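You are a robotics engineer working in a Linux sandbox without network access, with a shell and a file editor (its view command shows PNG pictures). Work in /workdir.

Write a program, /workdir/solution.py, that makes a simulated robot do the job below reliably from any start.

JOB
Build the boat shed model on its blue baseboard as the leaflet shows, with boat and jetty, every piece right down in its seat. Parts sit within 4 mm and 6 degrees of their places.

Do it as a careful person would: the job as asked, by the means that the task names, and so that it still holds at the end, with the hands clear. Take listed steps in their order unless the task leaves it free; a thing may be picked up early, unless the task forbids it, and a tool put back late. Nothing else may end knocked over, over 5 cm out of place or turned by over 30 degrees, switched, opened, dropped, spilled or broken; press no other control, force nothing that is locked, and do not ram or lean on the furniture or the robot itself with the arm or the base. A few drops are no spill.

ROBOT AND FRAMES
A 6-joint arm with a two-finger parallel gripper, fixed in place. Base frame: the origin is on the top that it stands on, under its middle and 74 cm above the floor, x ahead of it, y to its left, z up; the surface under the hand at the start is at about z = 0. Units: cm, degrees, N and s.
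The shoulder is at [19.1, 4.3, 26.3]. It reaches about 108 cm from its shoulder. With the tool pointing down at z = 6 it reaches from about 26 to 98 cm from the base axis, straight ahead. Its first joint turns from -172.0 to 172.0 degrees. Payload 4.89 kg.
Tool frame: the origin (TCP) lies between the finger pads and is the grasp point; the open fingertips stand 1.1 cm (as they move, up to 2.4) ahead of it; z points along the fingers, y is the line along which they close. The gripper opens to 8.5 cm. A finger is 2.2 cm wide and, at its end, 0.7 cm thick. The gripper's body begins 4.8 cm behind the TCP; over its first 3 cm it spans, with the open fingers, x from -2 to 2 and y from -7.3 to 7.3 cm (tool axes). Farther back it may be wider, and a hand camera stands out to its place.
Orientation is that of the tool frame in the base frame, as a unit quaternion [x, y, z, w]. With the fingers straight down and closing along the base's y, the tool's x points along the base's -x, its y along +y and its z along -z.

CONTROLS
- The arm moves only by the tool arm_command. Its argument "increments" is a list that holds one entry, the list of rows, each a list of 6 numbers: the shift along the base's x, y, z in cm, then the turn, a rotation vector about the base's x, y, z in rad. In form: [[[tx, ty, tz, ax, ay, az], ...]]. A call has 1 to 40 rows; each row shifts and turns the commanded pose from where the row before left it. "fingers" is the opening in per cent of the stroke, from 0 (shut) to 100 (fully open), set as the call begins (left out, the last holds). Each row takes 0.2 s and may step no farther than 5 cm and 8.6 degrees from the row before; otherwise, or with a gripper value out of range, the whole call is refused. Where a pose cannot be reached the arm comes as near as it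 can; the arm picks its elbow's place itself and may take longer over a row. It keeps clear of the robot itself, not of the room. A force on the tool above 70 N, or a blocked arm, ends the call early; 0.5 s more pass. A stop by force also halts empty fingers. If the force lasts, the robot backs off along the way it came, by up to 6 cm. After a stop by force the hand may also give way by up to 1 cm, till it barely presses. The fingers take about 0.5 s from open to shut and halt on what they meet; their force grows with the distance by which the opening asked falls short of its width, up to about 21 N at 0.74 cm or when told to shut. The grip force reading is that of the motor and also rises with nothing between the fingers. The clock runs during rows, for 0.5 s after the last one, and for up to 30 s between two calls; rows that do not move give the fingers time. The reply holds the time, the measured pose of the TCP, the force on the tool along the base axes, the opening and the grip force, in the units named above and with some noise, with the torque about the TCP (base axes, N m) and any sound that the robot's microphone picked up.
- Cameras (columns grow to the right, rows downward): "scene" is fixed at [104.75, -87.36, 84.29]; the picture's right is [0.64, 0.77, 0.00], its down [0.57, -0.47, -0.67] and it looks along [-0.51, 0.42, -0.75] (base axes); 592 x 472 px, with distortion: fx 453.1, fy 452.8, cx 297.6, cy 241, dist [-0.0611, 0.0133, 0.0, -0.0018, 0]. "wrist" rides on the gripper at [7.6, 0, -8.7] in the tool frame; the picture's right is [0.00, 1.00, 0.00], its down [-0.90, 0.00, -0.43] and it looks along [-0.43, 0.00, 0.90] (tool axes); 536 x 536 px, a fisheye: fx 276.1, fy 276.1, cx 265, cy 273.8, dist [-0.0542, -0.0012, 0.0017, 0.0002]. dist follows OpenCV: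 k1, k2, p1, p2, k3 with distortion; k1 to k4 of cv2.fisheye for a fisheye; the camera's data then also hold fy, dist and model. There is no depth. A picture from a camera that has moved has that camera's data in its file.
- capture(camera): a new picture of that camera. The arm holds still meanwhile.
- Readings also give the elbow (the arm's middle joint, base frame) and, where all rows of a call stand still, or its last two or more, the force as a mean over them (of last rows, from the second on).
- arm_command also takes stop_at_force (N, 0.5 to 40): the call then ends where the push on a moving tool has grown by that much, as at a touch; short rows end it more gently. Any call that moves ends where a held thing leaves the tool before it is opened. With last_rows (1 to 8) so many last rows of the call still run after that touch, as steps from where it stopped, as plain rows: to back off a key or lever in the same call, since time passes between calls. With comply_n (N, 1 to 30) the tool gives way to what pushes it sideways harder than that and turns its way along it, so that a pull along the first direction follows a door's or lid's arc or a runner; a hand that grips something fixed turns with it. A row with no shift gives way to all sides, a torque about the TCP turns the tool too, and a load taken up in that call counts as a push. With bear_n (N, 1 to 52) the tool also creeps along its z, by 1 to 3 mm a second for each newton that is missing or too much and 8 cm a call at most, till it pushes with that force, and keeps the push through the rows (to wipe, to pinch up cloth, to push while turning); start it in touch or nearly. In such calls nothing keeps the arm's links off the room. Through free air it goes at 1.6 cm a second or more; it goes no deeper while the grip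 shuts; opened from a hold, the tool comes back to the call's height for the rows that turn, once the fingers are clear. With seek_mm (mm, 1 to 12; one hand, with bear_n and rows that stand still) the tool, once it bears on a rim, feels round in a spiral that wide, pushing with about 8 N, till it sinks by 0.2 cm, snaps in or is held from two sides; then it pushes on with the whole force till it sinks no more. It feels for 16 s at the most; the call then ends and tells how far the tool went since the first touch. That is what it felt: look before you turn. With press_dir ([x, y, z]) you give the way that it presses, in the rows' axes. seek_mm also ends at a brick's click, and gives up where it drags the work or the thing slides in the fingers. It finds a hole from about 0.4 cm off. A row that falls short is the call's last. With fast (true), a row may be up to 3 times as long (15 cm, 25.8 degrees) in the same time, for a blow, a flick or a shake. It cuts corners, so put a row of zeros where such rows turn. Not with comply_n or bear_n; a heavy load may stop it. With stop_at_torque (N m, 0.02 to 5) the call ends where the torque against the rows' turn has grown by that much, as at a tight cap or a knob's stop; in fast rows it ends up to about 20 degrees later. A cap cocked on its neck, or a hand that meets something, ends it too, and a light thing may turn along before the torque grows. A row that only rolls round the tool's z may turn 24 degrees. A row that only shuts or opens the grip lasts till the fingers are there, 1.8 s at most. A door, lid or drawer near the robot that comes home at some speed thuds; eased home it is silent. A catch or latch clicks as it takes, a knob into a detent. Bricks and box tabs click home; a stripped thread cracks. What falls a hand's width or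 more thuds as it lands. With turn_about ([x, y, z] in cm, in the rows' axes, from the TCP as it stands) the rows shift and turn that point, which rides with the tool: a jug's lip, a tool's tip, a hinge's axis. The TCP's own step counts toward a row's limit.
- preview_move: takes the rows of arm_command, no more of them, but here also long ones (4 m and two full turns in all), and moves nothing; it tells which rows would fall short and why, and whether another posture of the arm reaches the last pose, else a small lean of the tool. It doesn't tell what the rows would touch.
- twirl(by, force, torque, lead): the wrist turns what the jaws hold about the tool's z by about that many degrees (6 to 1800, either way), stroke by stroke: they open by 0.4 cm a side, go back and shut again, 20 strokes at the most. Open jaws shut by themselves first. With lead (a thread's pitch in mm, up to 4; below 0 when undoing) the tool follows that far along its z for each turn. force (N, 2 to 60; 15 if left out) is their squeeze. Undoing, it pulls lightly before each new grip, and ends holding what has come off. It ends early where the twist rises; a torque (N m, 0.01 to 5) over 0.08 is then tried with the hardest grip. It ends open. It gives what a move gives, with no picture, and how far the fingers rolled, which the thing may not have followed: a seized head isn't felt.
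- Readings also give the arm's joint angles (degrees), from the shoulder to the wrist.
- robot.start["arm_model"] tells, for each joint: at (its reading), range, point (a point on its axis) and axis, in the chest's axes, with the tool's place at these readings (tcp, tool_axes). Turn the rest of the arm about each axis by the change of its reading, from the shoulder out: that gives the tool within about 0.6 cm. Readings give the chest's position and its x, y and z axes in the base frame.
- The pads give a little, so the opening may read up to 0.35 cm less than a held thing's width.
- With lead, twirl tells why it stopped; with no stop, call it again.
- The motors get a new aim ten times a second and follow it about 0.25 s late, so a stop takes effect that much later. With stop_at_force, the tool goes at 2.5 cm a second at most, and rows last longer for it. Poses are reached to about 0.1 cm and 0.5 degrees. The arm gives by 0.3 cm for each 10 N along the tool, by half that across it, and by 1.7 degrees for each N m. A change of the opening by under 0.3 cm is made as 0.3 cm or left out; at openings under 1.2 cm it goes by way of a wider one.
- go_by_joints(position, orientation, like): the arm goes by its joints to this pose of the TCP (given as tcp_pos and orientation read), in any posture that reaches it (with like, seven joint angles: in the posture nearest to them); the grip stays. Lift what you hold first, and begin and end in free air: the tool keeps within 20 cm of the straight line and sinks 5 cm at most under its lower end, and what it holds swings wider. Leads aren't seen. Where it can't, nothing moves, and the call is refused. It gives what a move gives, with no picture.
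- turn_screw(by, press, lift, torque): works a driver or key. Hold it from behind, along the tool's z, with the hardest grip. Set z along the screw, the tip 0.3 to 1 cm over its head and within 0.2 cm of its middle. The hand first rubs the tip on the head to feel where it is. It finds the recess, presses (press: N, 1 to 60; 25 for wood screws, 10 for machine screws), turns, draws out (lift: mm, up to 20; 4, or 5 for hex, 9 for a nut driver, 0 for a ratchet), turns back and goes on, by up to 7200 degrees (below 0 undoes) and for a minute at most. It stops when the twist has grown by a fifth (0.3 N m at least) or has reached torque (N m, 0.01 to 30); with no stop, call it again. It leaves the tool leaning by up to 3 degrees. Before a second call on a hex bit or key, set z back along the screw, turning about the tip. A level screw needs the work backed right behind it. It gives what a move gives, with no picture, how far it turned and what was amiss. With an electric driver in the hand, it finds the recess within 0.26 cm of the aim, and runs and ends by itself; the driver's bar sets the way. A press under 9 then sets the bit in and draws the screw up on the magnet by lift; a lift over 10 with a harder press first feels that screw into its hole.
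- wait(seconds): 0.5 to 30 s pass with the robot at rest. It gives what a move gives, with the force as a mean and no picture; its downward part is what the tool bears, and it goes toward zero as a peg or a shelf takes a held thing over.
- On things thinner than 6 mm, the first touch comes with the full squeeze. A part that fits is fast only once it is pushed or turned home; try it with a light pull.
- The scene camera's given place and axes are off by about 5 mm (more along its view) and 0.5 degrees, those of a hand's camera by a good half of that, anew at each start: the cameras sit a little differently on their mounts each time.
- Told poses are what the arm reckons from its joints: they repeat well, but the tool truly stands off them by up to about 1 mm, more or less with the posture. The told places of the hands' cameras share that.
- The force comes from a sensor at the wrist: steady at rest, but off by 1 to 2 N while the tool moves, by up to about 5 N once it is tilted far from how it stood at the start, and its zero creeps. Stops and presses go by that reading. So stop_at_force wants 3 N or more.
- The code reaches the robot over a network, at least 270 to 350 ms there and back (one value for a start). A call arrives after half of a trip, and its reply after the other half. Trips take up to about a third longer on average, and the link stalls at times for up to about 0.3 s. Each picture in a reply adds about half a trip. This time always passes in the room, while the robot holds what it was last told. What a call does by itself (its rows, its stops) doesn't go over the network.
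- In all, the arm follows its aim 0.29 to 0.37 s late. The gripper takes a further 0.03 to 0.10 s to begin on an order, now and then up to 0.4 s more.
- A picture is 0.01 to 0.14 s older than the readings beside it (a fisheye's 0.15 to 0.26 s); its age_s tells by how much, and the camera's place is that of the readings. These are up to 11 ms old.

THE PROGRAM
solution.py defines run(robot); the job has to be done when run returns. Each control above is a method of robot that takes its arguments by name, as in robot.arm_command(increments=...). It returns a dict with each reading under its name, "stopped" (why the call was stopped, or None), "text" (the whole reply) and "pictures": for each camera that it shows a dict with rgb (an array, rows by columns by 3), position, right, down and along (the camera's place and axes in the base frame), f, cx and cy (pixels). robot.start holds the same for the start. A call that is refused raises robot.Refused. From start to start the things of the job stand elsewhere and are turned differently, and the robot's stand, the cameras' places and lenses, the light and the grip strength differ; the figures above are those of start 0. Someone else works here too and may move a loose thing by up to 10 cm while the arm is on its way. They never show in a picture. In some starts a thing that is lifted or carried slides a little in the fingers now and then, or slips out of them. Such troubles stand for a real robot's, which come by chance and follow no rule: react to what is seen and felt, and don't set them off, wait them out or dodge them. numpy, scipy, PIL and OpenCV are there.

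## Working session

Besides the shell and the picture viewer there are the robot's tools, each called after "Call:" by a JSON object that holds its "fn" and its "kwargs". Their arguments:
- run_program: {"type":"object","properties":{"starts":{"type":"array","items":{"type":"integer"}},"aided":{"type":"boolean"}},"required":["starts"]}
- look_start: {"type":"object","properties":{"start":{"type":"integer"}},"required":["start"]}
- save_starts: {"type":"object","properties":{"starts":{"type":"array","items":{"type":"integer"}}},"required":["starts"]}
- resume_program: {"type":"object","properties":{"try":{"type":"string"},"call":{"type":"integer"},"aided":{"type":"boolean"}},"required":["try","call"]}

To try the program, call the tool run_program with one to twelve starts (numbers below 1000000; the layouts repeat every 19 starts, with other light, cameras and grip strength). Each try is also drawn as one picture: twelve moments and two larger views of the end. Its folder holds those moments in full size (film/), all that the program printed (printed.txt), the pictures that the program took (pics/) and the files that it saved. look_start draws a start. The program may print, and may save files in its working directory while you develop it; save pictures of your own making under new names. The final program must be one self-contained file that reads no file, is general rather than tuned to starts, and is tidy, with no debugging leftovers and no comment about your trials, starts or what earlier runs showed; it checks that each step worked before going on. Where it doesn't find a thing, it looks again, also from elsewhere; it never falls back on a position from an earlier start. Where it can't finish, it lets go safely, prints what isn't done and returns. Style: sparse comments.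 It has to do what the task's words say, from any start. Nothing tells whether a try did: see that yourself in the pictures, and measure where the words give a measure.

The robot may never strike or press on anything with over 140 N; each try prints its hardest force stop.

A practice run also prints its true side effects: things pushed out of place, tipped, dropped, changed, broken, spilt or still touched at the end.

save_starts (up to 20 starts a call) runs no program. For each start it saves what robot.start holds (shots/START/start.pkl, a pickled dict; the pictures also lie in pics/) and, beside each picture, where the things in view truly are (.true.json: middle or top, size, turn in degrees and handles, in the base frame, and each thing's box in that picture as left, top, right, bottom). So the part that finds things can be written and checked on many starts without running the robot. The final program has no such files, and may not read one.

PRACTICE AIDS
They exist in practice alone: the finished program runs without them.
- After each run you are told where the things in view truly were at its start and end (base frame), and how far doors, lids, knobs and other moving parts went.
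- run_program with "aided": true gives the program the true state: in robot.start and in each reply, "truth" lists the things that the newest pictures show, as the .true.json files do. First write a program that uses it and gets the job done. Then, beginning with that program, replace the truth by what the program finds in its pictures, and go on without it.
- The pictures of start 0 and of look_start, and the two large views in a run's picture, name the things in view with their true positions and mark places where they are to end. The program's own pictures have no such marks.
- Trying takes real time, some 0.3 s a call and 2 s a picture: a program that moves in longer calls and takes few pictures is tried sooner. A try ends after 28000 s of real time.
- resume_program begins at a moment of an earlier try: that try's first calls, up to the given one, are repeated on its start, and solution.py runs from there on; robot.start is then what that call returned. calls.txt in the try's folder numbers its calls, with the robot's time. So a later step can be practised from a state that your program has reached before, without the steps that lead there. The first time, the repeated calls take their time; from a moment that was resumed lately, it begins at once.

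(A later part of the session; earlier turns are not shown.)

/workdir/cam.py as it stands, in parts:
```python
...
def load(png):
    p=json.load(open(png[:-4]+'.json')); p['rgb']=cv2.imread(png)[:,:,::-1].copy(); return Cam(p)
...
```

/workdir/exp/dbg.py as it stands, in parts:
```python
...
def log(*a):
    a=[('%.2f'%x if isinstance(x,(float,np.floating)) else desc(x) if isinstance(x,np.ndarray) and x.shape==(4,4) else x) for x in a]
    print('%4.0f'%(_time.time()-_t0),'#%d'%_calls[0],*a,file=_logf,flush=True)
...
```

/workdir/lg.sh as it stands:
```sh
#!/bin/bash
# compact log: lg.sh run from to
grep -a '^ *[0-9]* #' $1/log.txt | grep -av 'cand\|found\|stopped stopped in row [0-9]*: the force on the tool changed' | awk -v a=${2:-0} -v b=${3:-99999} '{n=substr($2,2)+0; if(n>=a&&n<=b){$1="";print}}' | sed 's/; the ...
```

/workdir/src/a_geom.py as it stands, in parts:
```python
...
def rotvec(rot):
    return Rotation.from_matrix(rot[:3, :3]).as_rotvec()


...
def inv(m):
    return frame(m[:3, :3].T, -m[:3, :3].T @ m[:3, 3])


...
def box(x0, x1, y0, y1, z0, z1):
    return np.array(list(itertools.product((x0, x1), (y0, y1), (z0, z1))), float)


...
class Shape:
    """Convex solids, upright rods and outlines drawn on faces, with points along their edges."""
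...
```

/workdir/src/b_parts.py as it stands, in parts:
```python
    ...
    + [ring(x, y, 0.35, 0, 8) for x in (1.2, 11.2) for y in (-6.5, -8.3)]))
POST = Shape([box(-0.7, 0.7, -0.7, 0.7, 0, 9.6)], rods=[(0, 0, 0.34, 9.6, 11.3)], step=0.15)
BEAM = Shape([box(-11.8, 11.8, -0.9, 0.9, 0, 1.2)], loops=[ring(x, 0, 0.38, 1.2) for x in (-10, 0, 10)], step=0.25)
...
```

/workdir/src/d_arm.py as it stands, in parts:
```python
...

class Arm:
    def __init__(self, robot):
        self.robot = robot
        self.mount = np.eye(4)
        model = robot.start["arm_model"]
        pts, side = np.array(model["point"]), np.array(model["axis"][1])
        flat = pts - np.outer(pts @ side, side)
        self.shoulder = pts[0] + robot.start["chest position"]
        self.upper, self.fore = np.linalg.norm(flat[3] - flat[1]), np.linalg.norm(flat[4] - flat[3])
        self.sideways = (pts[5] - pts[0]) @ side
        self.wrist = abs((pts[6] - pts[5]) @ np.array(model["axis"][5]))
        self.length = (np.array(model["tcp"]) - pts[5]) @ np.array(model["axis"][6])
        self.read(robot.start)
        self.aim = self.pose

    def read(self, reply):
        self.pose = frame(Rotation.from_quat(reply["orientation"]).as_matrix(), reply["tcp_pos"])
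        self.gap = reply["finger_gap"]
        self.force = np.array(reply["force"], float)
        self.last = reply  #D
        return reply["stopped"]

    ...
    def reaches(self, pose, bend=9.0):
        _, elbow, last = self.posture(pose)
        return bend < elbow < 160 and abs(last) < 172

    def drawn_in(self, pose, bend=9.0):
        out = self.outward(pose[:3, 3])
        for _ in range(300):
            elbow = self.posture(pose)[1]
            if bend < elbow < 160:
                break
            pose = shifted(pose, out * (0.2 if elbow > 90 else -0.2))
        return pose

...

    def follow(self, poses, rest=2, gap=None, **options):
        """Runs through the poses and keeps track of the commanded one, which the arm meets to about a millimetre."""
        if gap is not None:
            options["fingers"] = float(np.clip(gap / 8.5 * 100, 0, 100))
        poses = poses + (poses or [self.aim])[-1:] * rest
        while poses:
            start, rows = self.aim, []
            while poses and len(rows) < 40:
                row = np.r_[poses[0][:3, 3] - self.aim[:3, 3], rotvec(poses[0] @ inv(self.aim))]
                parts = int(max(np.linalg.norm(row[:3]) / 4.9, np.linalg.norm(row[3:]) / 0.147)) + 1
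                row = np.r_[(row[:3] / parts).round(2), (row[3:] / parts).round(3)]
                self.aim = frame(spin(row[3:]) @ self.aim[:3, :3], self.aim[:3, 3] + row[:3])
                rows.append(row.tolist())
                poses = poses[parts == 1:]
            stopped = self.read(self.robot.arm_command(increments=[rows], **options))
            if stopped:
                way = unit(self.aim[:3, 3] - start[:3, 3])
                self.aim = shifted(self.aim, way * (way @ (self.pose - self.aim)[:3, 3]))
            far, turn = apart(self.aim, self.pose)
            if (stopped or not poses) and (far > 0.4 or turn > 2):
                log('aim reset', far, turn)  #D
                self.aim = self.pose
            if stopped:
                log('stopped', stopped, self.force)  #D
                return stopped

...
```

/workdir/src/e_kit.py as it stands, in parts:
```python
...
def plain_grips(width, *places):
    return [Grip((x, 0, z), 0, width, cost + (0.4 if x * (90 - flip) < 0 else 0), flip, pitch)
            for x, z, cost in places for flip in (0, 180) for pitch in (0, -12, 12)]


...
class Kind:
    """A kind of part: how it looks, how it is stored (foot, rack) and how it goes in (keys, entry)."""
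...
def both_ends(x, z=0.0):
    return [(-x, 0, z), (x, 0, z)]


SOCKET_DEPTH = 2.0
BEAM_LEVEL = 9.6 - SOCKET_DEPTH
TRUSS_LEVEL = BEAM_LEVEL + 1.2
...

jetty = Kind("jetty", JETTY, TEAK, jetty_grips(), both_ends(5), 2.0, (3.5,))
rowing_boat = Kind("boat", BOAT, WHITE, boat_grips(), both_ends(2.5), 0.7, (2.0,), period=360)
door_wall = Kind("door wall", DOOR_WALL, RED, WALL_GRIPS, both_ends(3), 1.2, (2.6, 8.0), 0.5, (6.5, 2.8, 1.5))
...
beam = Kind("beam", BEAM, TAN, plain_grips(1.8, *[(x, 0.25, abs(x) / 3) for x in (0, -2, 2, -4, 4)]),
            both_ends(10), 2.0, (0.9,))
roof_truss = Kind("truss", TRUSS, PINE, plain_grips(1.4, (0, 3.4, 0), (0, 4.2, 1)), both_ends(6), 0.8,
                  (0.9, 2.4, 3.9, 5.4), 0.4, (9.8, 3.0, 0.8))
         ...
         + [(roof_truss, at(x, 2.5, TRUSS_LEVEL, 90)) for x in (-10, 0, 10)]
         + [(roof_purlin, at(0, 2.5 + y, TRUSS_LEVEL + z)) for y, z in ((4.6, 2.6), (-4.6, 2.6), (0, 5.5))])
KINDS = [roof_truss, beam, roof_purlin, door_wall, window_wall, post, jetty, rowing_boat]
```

View /workdir/runs/012_start8/film.png

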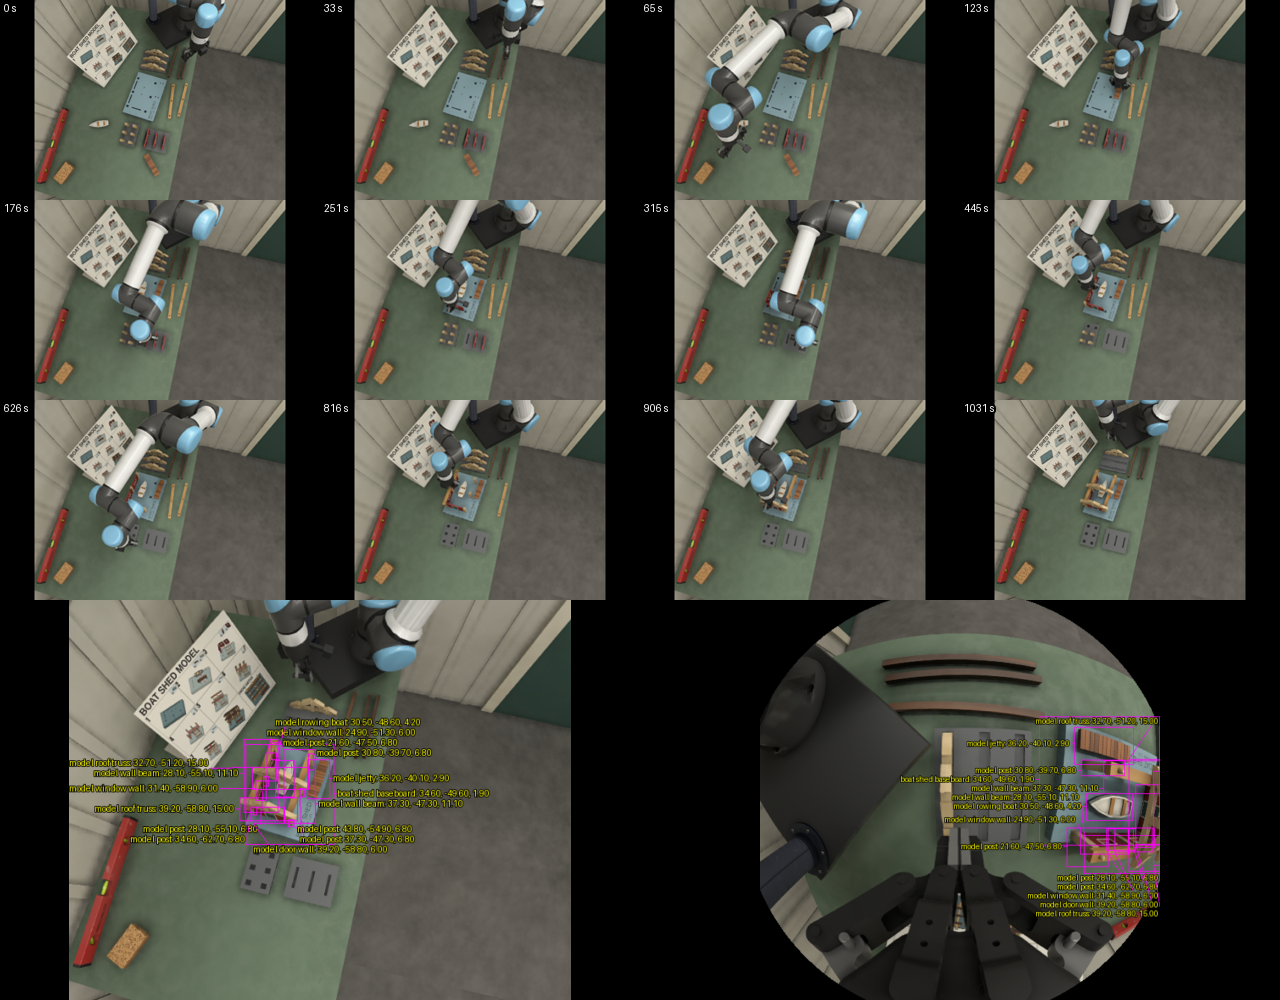

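```bash
cd /workdir; ./lg.sh runs/012_start8 0 130 150 | grep -v PROBE | head -90; tail -5 runs/012_start8/calls.txt | cut -c1-200; cat runs/013_start8/log.txt | cut -c1-500 | head -16
```

```text
 #11 calib [34.55 -49.57 3.06 | yaw 130.5 tilt 0.0 -0.1] 0.27 [-0.02 -0.06 -0.14 0. -0. -0. ]
 #26 plan jetty ((0, 0, 3.4), np.float64(1.0), 180, -12, 0, 0) 5.40 True
 #28 refit jetty [0.12 -0.08 0.01 | yaw 0.3 tilt -0.1 -0.0] 0.91 184 [0.95 0.82 1. 0.85 0.98 0.73] 1.00
 #31 gripped 3.18 [0.4 0.1 0.4] [0.05 -0.03 0.03 | yaw 0.1 tilt -0.0 -0.1]
 #34 hold [-0.01 -0.02 -0.03 -0.01 0.25 -0.08] 0.88 153 [0.92 0.97 0.99]
 #34 hold [-0.01 -0.02 -0.04 -0.01 0.3 -0.08] 0.88 153 [0.92 0.97 0.99]
 #34 board [-0.07 -0.00 0.01 | yaw -0.1 tilt -0.1 0.0] 0.95 336 [0.83 0.97 0.95]
 #37 hold [ 0.03 0.03 0.04 0.06 -0.03 0.09] 0.85 153 [0.88 0.96 0.98]
 #37 hold [ 0.03 0.03 0.05 0.06 -0.06 0.09] 0.85 153 [0.88 0.96 0.98]
 #37 board [0.01 -0.02 -0.02 | yaw 0.0 tilt 0.0 -0.1] 0.99 364 [1. 0.95 0.97]
 #38 aimed [-0.01 -0.01 2.25 -0.01 0.01 2.23]
 #40 down 0.00 [ 0.01 0.03 -0.01 0.01 0.06 -0.02] [1. 0.2 0.9]
 #41 hold [ 0.01 0.03 0.01 0.02 0.06 -0.08] 0.81 153 [0.78 0.94 0.94]
 #41 hold [-0.3 0.03 0.11 0. 1.03 -0.07] 0.72 154 [0.5 0.78 0.57]
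 #41 board [0.00 -0.01 0.01 | yaw 0.0 tilt -0.0 0.1] 0.95 279 [0.94 0.79 0.83]
 #41 seated [ 0.01 0.02 -0.04 0.01 0.05 -0.06] [1. 0.2 0.9]
 #44 board [-0.01 0.03 -0.02 | yaw 0.0 tilt 0.0 -0.1] 0.99 397 [1. 0.96 0.96]
 #44 after [0.05 -0.04 -0.06 | yaw -0.2 tilt -0.4 0.2] 0.83
 #44 plan boat ((-0.9, 0, 1.7), np.float64(1.2), 180, 0, 0, 0) 6.00 True
 #46 refit boat [0.05 0.03 0.15 | yaw -0.3 tilt -0.0 0.0] 0.99 287 [1. 0.99 0.98 0.99 1. 0.99] 0.76
 #49 gripped 3.74 [ 0.3 -0.6 -0.4] [0.00 -0.06 0.02 | yaw 0.2 tilt 0.1 0.2]
 #52 hold [-0.03 0.04 0.07 0.01 -0.2 -0.17] 0.97 258 [1. 0.98 1. ]
 #52 hold [-0.03 0.04 0.08 0.01 -0.27 -0.17] 0.97 258 [1. 0.98 1. ]
 #52 board [0.07 -0.00 0.02 | yaw 0.0 tilt 0.1 0.1] 1.00 322 [1. 1. 1.]
 #55 hold [-0. -0. -0.03 -0.01 -0.18 -0.01] 0.97 258 [1. 0.98 1. ]
 #55 hold [-0. -0. -0.03 -0.01 -0.18 -0.01] 0.97 258 [1. 0.98 1. ]
 #55 board [0.01 0.01 0.05 | yaw 0.0 tilt -0.1 -0.0] 0.98 308 [0.94 1. 0.96]
 #57 aimed [0. 0.01 0.94 0. 0.03 0.95]
 #58 down 0.00 [-0.04 0.01 0.03 -0.04 0.02 0.04] [0.1 0.3 0.3]
 #59 hold [-0.02 -0.03 -0.01 -0.01 -0.1 0.03] 0.97 257 [1. 0.98 1. ]
 #59 hold [-0.02 -0.03 -0.01 -0.01 -0.11 0.03] 0.97 257 [1. 0.98 1. ]
 #59 board [0.01 -0.03 -0.02 | yaw -0.0 tilt 0.0 0.0] 0.97 266 [0.98 0.96 0.99]
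 #59 seated [-0.03 0.01 0.05 -0.03 0.02 0.07] [0.1 0.3 0.3]
 #62 board [-0.02 0.01 0.01 | yaw -0.0 tilt -0.0 -0.0] 0.99 335 [0.98 1. 0.99]
 #62 after [-0.03 0.02 0.08 | yaw 0.1 tilt -0.2 -0.1] 0.99
 #62 plan door wall ((0, 0, 6.0), 0, 0, 0, 0.0, 0.0) 2.80 True
 #64 refit door wall [-0.10 -0.01 -0.02 | yaw 0.4 tilt -0.0 -0.0] 0.91 246 [1. 0.89 1. 0.88 1. 0.97] 1.00
 #67 gripped 0.59 [-0.3 -0.1 0.9] [0.04 0.00 -0.03 | yaw 0.3 tilt -0.1 -0.2]
 #70 hold [-0.06 -0.04 -0.02 0.17 -0.24 -0.1 ] 0.86 175 [1. 1. 1.]
 #70 hold [-0.06 -0.04 -0.01 0.17 -0.27 -0.1 ] 0.86 175 [1. 1. 1.]
 #70 board [-0.01 0.02 -0.02 | yaw 0.0 tilt -0.0 -0.0] 1.00 455 [1. 1. 1.]
 #73 hold [0.01 0.01 0.02 0.08 0.05 0.02] 0.87 175 [1. 1. 1.]
 #73 hold [0.01 0.01 0.02 0.08 0.06 0.02] 0.86 175 [1. 1. 1.]
 #73 board [-0.02 0.01 -0.01 | yaw -0.0 tilt -0.0 0.1] 1.00 411 [1. 1. 1.]
 #77 hold [-0. 0.02 0.01 0.01 -0.13 0.01] 0.84 177 [1. 0.99 1. ]
 #77 hold [-0. 0.02 0.01 0. -0.16 0.01] 0.79 177 [1. 0.99 1. ]
 #84 hold [ 0. -0. -0.01 -0.05 -0.03 0.02] 0.81 176 [1. 0.99 1. ]
 #84 hold [ 0. -0. -0.01 -0.05 -0.04 0.02] 0.81 176 [1. 0.99 1. ]
 #88 hold [ 0.02 -0.03 -0.02 -0. 0.1 -0.02] 0.85 180 [1. 1. 1.]
 #88 hold [ 0.02 -0.03 -0.02 -0.01 0.11 -0.02] 0.85 180 [1. 1. 1.]
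 #92 hold [-0.02 0.04 -0. -0.04 0. 0. ] 0.85 179 [1. 1. 1.]
 #92 hold [-0.02 0.04 0. -0.04 -0. 0. ] 0.85 179 [1. 1. 1.]
 #99 hold [ 0.02 -0.02 0.01 -0.02 -0. -0.03] 0.87 179 [1. 1. 1.]
 #99 hold [ 0.02 -0.02 0.01 -0.02 -0. -0.03] 0.89 175 [1. 1. 1.]
 #103 aimed [-0.01 0.02 1.43 0. 0.02 1.4 ]
 #104 down 0.00 [-0.03 -0.01 -0.04 -0.02 -0.01 -0.05] [-1. -0.2 0.6]
 #105 hold [-0.05 -0. 0. 0.08 -0.08 0.05] 0.84 176 [1. 1. 1.]
 #105 hold [-0.08 -0. 0.06 0.07 -0.48 0.05] 0.83 177 [1. 0.99 1. ]
 #105 board [0.01 0.01 0.00 | yaw 0.0 tilt 0.0 -0.0] 1.00 368 [1. 1. 1.]
 #105 seated [-0.02 0.04 -0.05 -0.02 0.04 -0.06] [-1. -0.2 0.6]
 #108 board [-0.01 -0.01 0.02 | yaw -0.0 tilt -0.0 -0.0] 0.97 445 [0.92 0.99 0.95]
 #108 after [-0.15 -0.08 -0.13 | yaw 0.1 tilt 0.7 0.2] 0.87
 #108 plan window wall ((0, 0, 6.0), 0, 0, 0, 0.0, 0.0) 2.80 True
 #110 refit window wall [-0.10 -0.01 -0.01 | yaw 0.1 tilt -0.0 -0.0] 0.95 220 [1. 0.93 1. 0.91 1. 0.93] 1.00
 #113 gripped 0.59 [-0.2 -0.2 0.4] [0.03 0.01 -0.01 | yaw 0.0 tilt 0.1 -0.0]
 #116 hold [-0.01 -0.02 -0.01 -0.07 0.28 -0.06] 0.77 157 [1. 1. 1.]
 #116 hold [-0.01 -0.02 -0.01 -0.07 0.3 -0.06] 0.78 156 [1. 1. 1.]
 #116 board [0.04 -0.02 -0.06 | yaw 0.0 tilt -0.0 0.0] 0.94 386 [0.95 0.95 0.95]
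 #119 hold [-0. 0.05 -0. 0.21 -0.09 0.2 ] 0.79 157 [1. 1. 1.]
 #119 hold [ 0.33 0.04 -0.41 0.27 2.84 0.06] 0.76 161 [1. 1. 1.]
 #119 board [-0.03 -0.03 0.04 | yaw 0.0 tilt -0.0 0.1] 0.93 277 [0.96 0.87 0.92]
 #122 aimed [ 0.04 -0. 1.48 0.04 -0.02 1.46]
 #123 down 0.00 [ 0.01 -0.02 0.03 0.01 -0.05 0.03] [-0.5 -0.4 1.2]
 #124 hold [ 0. -0.05 -0. 0.03 -0.16 0.08] 0.79 162 [1. 1. 1.]
 #124 hold [ 0.14 -0.05 -0.16 0.15 0.99 -0.03] 0.85 159 [1. 1. 1.]
 #124 board [0.01 0.02 -0.00 | yaw -0.0 tilt 0.1 -0.1] 0.87 260 [0.88 0.82 0.86]
 #124 seated [-0.02 0.01 0.01 -0.02 -0.02 0.01] [-0.5 -0.4 1.2]
 #127 board [0.01 0.01 -0.03 | yaw 0.0 tilt -0.1 -0.0] 0.93 316 [1. 0.85 0.92]
 #127 after [0.25 0.04 0.16 | yaw -0.3 tilt -1.2 -0.5] 0.93
 #127 plan window wall ((0, 0, 6.0), 0, 0, 0, 0.0, 0.0) 2.80 True
 #129 refit window wall [-0.05 -0.03 -0.03 | yaw 0.1 tilt -0.1 -0.1] 0.91 250 [1. 0.89 1. 0.86 1. 0.85] 1.00
450 1025.5 s arm_command
451 1025.8 s capture
452 1027.8 s arm_command
453 1029.4 s arm_command
454 1031.3 s arm_command
   0 #0 [38.42 -20.30 29.38 | yaw 180.0 tilt 0.0 0.0]
   4 #0 {'stopped': None, 'would fall short': "row 3 (row 3: the arm would meet the robot's body; short by 0.8 cm and 0.0 degrees; no clear posture reaches the last pose from here; it does with the tool turned by [11.0, 11.0, 0.0] degrees about the base axes)", 'truth': [{'name': 'boat shed baseboard', 'centre': [34.6, -49.6, 1.9], 'size': [29.0, 20.0, 3.7], 'yaw': 130.0, 'tilt': 0, 'foot_top_z': [0.0, 3.7]}, {'name': 'model post', 'centre': [52.6, -75.0, 6.2], 'size': [1.4, 1.4, 11.6], 'yaw': 1
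   4 #0 ((0, 0, 3.4), 0, 0, 0, 0.0, 0.0) [11.70 -27.20 6.20 | yaw 45.0 tilt 0.0 0.0] [-107.01  159.48   27.99] would fall short: row 3 (row 3: the arm would meet the robot's body; short by 0.8 cm and 0.0 degrees; no clear posture reaches the last pose from here; it does with the tool turned by [11.0, 11.0, 0.0] degrees about the base axes)
   5 #0 ((0, 0, 3.4), 0, 180, 0, 0.0, 0.0) [11.70 -27.20 6.20 | yaw -135.0 tilt 0.0 0.0] [-107.01  159.48 -152.01] would fall short: row 3 (row 3: the arm would meet the robot's body; short by 0.8 cm and 0.0 degrees; no clear posture reaches the last pose from here; it does with the tool turned by [0.0, 15.0, 0.0] degrees about the base axes)
   5 #0 ((0, 0, 3.4), 0, 0, -12, 0.0, 0.0) [11.35 -27.55 6.15 | yaw 45.0 tilt 8.4 8.4] [-112.19  153.34   22.36] would fall short: row 2, 3 (row 2: the arm would meet the robot's body; short by 1.5 cm and 8.0 degrees; no clear posture reaches the last pose from here; it does with the tool turned by [10.0, 10.0, 3.0] degrees about the base axes)
   6 #0 ((0, 0, 3.4), 0, 0, 12, 0.0, 0.0) [12.05 -26.85 6.15 | yaw 45.0 tilt -8.4 -8.4] [-99.72 164.32  34.68] would fall short: row 3 (row 3: the arm would meet the robot's body; short by 7.9 cm and 0.0 degrees; no clear posture reaches the last pose from here; it does with the tool turned by [10.0, 10.0, -3.0] degrees about the base axes)
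   6 #0 ((0, 0, 3.4), 0, 180, -12, 0.0, 0.0) [11.35 -27.55 6.15 | yaw -135.0 tilt 8.4 8.4] [-112.19  153.34 -157.64] would fall short: row 2, 3 (row 2: the arm would meet the robot's body; short by 1.5 cm and 8.0 degrees; no clear posture reaches the last pose from here; it does with the tool turned by [0.0, 15.0, 2.0] degrees about the base axes)
   6 #0 ((0, 0, 3.4), 0, 180, 12, 0.0, 0.0) [12.05 -26.85 6.15 | yaw -135.0 tilt -8.4 -8.4] [ -99.72  164.32 -145.32] would fall short: row 3 (row 3: the arm would meet the robot's body; short by 8.0 cm and 0.0 degrees; no clear posture reaches the last pose from here; it does with the tool turned by [10.0, 10.0, -3.0] degrees about the base axes)
   7 #0 ((0, 0, 4.2), 0, 0, 0, 0.0, 0.0) [11.70 -27.20 7.00 | yaw 45.0 tilt 0.0 0.0] [-107.01  159.13   27.99] every row is in reach
   8 #0 ((0, 0, 4.2), 0, 180, 0, 0.0, 0.0) [11.70 -27.20 7.00 | yaw -135.0 tilt 0.0 0.0] [-107.01  159.13 -152.01] every row is in reach
   8 #0 ((0, 0, 4.2), 0, 0, -12, 0.0, 0.0) [11.35 -27.55 6.95 | yaw 45.0 tilt 8.4 8.4] [-112.19  152.99   22.36] would fall short: row 2, 3 (row 2: the arm would meet the robot's body; short by 1.5 cm and 8.0 degrees; no clear posture reaches the last pose from here; it does with the tool turned by [10.0, 10.0, 3.0] degrees about the base axes)
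   9 #0 ((0, 0, 4.2), 0, 0, 12, 0.0, 0.0) [12.05 -26.85 6.95 | yaw 45.0 tilt -8.4 -8.4] [-99.72 164.1   34.68] would fall short: row 3 (row 3: the arm would meet the robot's body; short by 7.1 cm and 0.0 degrees; no clear posture reaches the last pose from here; it does with the tool turned by [10.0, 10.0, -3.0] degrees about the base axes)
   9 #0 ((0, 0, 4.2), 0, 180, -12, 0.0, 0.0) [11.35 -27.55 6.95 | yaw -135.0 tilt 8.4 8.4] [-112.19  152.99 -157.64] would fall short: row 2, 3 (row 2: the arm would meet the robot's body; short by 1.5 cm and 8.0 degrees; no clear posture reaches the last pose from here; it does with the tool turned by [0.0, 15.0, 2.0] degrees about the base axes)
  10 #0 ((0, 0, 4.2), 0, 180, 12, 0.0, 0.0) [12.05 -26.85 6.95 | yaw -135.0 tilt -8.4 -8.4] [ -99.72  164.1  -145.32] would fall short: row 3 (row 3: the arm would meet the robot's body; short by 7.3 cm and 0.0 degrees; no clear posture reaches the last pose from here; it does with the tool turned by [10.0, 10.0, -3.0] degrees about the base axes)
```

```bash
cd /workdir; cp -r src src_bak1; python3 - <<'E'
import re
def sub(f,a,b,n=1):
    s=open(f).read(); assert a in s,(f,a); open(f,'w').write(s.replace(a,b,n))
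sub('src/b_parts.py',"POST = Shape([box(-0.7, 0.7, -0.7, 0.7, 0, 9.6)], rods=[(0, 0, 0.34, 9.6, 11.3)], step=0.15)",
 "POST = Shape([box(-0.7, 0.7, -0.7, 0.7, 0, 9.5)], rods=[(0, 0, 0.34, 9.5, 11.35)], step=0.15)")
sub('src/e_kit.py',"BEAM_LEVEL = 9.6 - SOCKET_DEPTH","BEAM_LEVEL = 9.5 - SOCKET_DEPTH")
sub('src/e_kit.py',"both_ends(10), 2.0, (0.9,))","both_ends(10), 2.1, (0.9,))")
sub('src/e_kit.py',"plain_grips(1.4, (0, 3.4, 0), (0, 4.2, 1)), both_ends(6), 0.8,","TRUSS_GRIPS, both_ends(6), 0.9,")
sub('src/e_kit.py',"\njetty = Kind(","TRUSS_GRIPS = plain_grips(1.4, (0, 3.4, 0), (0, 4.2, 0.3), (0, 4.9, 1.2), (-2.3, 3.6, 1.5), (2.3, 3.6, 1.5))\n\njetty = Kind(")
sub('src/e_kit.py',"(0, 5.5))])","(0, 5.4))])")
sub('src/d_arm.py',"return bend < elbow < 160 and abs(last) < 172","return bend < elbow < self.FOLDED and abs(last) < 172")
sub('src/d_arm.py',"if bend < elbow < 160:","if bend < elbow < self.FOLDED:")
sub('src/d_arm.py',"class Arm:\n","class Arm:\n    FOLDED = 162.0\n\n")
sub('src/d_arm.py','''    def follow(self''','''    def allows(self, poses):
        """Whether the arm can run through the poses without meeting the robot itself."""
        poses = [self.pose] + poses[::-(len(poses) // 40 + 1)][::-1]
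        rows = [np.r_[b[:3, 3] - a[:3, 3], rotvec(b @ inv(a))].tolist() for a, b in zip(poses, poses[1:])]
        text = self.robot.preview_move(increments=[rows])["text"]
        if "every row is in reach" not in text: log('preview', text[:200])  #D
        return "every row is in reach" in text

    def follow(self''')
sub('src/d_arm.py','''                self.aim = self.pose
            if stopped:
''','''                self.aim = self.pose
                stopped = stopped or "fell short"
            if stopped:
''')
E
python3 - <<'E'
import pickle
s=pickle.load(open('/workdir/shots/5/start.pkl','rb'))
print(s['arm_model']['range']); print(s.keys())
E
cat runs/012_start8/log.txt | grep -a 'stopped' | head -3 | cut -c1-400; ./lg.sh runs/012_start8 370 460 150 | grep -v PROBE | tail -32
```

```text
[[-170.0, 170.0], [-95.0, 112.0], [0.0, 0.0], [2.0, 164.0], [-66.0, 273.0], [-170.0, 170.0], [-175.0, 175.0]]
dict_keys(['stopped', 'text', 'time_s', 'tcp_pos', 'orientation', 'force', 'ft_torque', 'finger_gap', 'grasp_force', 'joint angles', 'elbow', 'chest position', 'chest axes', 'pictures', 'arm_model'])
 133 #40 stopped stopped in row 4: the force on the tool changed by as much as was asked; the commanded pose now lies on the row's line, as far along as the tool got [1.  0.2 0.9]
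 173 #58 stopped stopped in row 20: the force on the tool changed by as much as was asked; the commanded pose now lies on the row's line, as far along as the tool got [0.1 0.3 0.3]
 216 #75 stopped stopped in row 13: the force on the tool changed by as much as was asked; the commanded pose now lies on the row's line, as far along as the tool got [0.2 0.2 0.2]
 #421 hold [ 0.03 0.01 0.01 -0. -0.16 -0.03] 1.00 140 [1. 1. 1.]
 #423 aimed [ 0.03 -0.03 1. 0.03 -0.03 1. ]
 #424 down 0.00 [-0.03 -0.01 -0.13 -0.03 -0.01 -0.13] [-0.8 -0.1 1.6]
 #425 hold [ 0.01 -0.03 -0.02 0.08 0.14 0.01] 1.00 142 [1. 1. 1.]
 #425 hold [ 0.01 -0.03 -0.02 0.08 0.15 0.02] 1.00 142 [1. 1. 1.]
 #425 board [0.02 0.03 -0.01 | yaw -0.0 tilt 0.1 0.0] 0.96 268 [1. 0.92 0.93]
 #425 seated [-0.03 -0.06 -0.12 -0.03 -0.06 -0.11] [-0.8 -0.1 1.6]
 #428 board [-0.02 0.00 0.01 | yaw 0.1 tilt -0.1 -0.0] 0.90 297 [1. 0.84 0.85]
 #428 after [0.04 -0.00 -0.11 | yaw -0.1 tilt 0.0 -0.1] 0.99
 #428 plan truss ((0, 0, 3.4), 0, 0, 0, 0.0, 0.0) 3.60 True
 #430 refit truss [0.02 -0.09 0.06 | yaw 0.1 tilt -0.1 -0.1] 0.98 226 [1. 0.98 1. 0.99 1. 0.97] 0.94
 #433 gripped 1.40 [0.2 0.2 1. ] [-0.03 -0.04 0.01 | yaw 0.1 tilt -0.4 0.1]
 #436 hold [-0.01 -0.01 -0.02 0.19 -0.03 -0.06] 1.00 140 [1. 1. 1.]
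 #436 hold [-0.01 -0.01 -0.02 0.19 -0.03 -0.06] 1.00 140 [1. 1. 1.]
 #436 board [0.04 -0.03 -0.01 | yaw -0.1 tilt 0.1 -0.0] 0.89 254 [0.86 0.88 0.88]
 #439 hold [-0.01 -0.01 0.01 0.01 -0.04 -0.04] 0.97 140 [0.99 0.95 0.83]
 #439 hold [-0.01 -0.01 0.01 0.01 -0.04 -0.04] 0.97 140 [0.99 0.95 0.83]
 #439 board [-0.04 0.03 -0.02 | yaw 0.1 tilt -0.0 0.0] 0.93 263 [0.96 0.89 0.88]
 #444 aimed [-0.01 -0.04 1.05 0.03 -0.04 1.01]
 #445 down 0.00 [-0.02 -0.03 -0.12 0.02 -0.03 -0.13] [ 0.5 -0.1 1.5]
 #446 hold [ 0.01 -0. -0.05 0.02 0.01 0.16] 1.00 140 [1. 1. 1.]
 #446 hold [ 0.01 -0. -0.05 0.02 0.01 0.16] 1.00 140 [1. 1. 1.]
 #446 board [-0.00 -0.02 0.02 | yaw -0.0 tilt 0.0 -0.0] 0.92 265 [0.91 0.89 0.87]
 #446 seated [-0.01 -0.02 -0.09 0.01 -0.02 -0.1 ] [ 0.5 -0.1 1.5]
 #449 board [0.03 -0.00 0.02 | yaw -0.0 tilt 0.0 -0.0] 0.90 256 [0.9 0.88 0.86]
 #449 after [0.02 -0.01 -0.12 | yaw 0.1 tilt -0.0 -0.2] 0.99
 #449 plan truss ((0, 0, 3.4), 0, 0, -12, 0.0, 0.0) 3.60 True
 #450 aim reset 11.50 1.05
 #451 refit truss [0.01 -0.03 0.02 | yaw 0.0 tilt -0.0 -0.1] 0.92 339 [1. 0.88 0.99 0.77 0.99 0.99] 0.92
 #452 aim reset 1.75 1.04
 #453 aim reset 15.50 1.06
 #454 gripped 0.00 [-0.3 -0.2 0. ] [3.09 1.62 -15.10 | yaw 0.2 tilt -1.0 0.2]
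```

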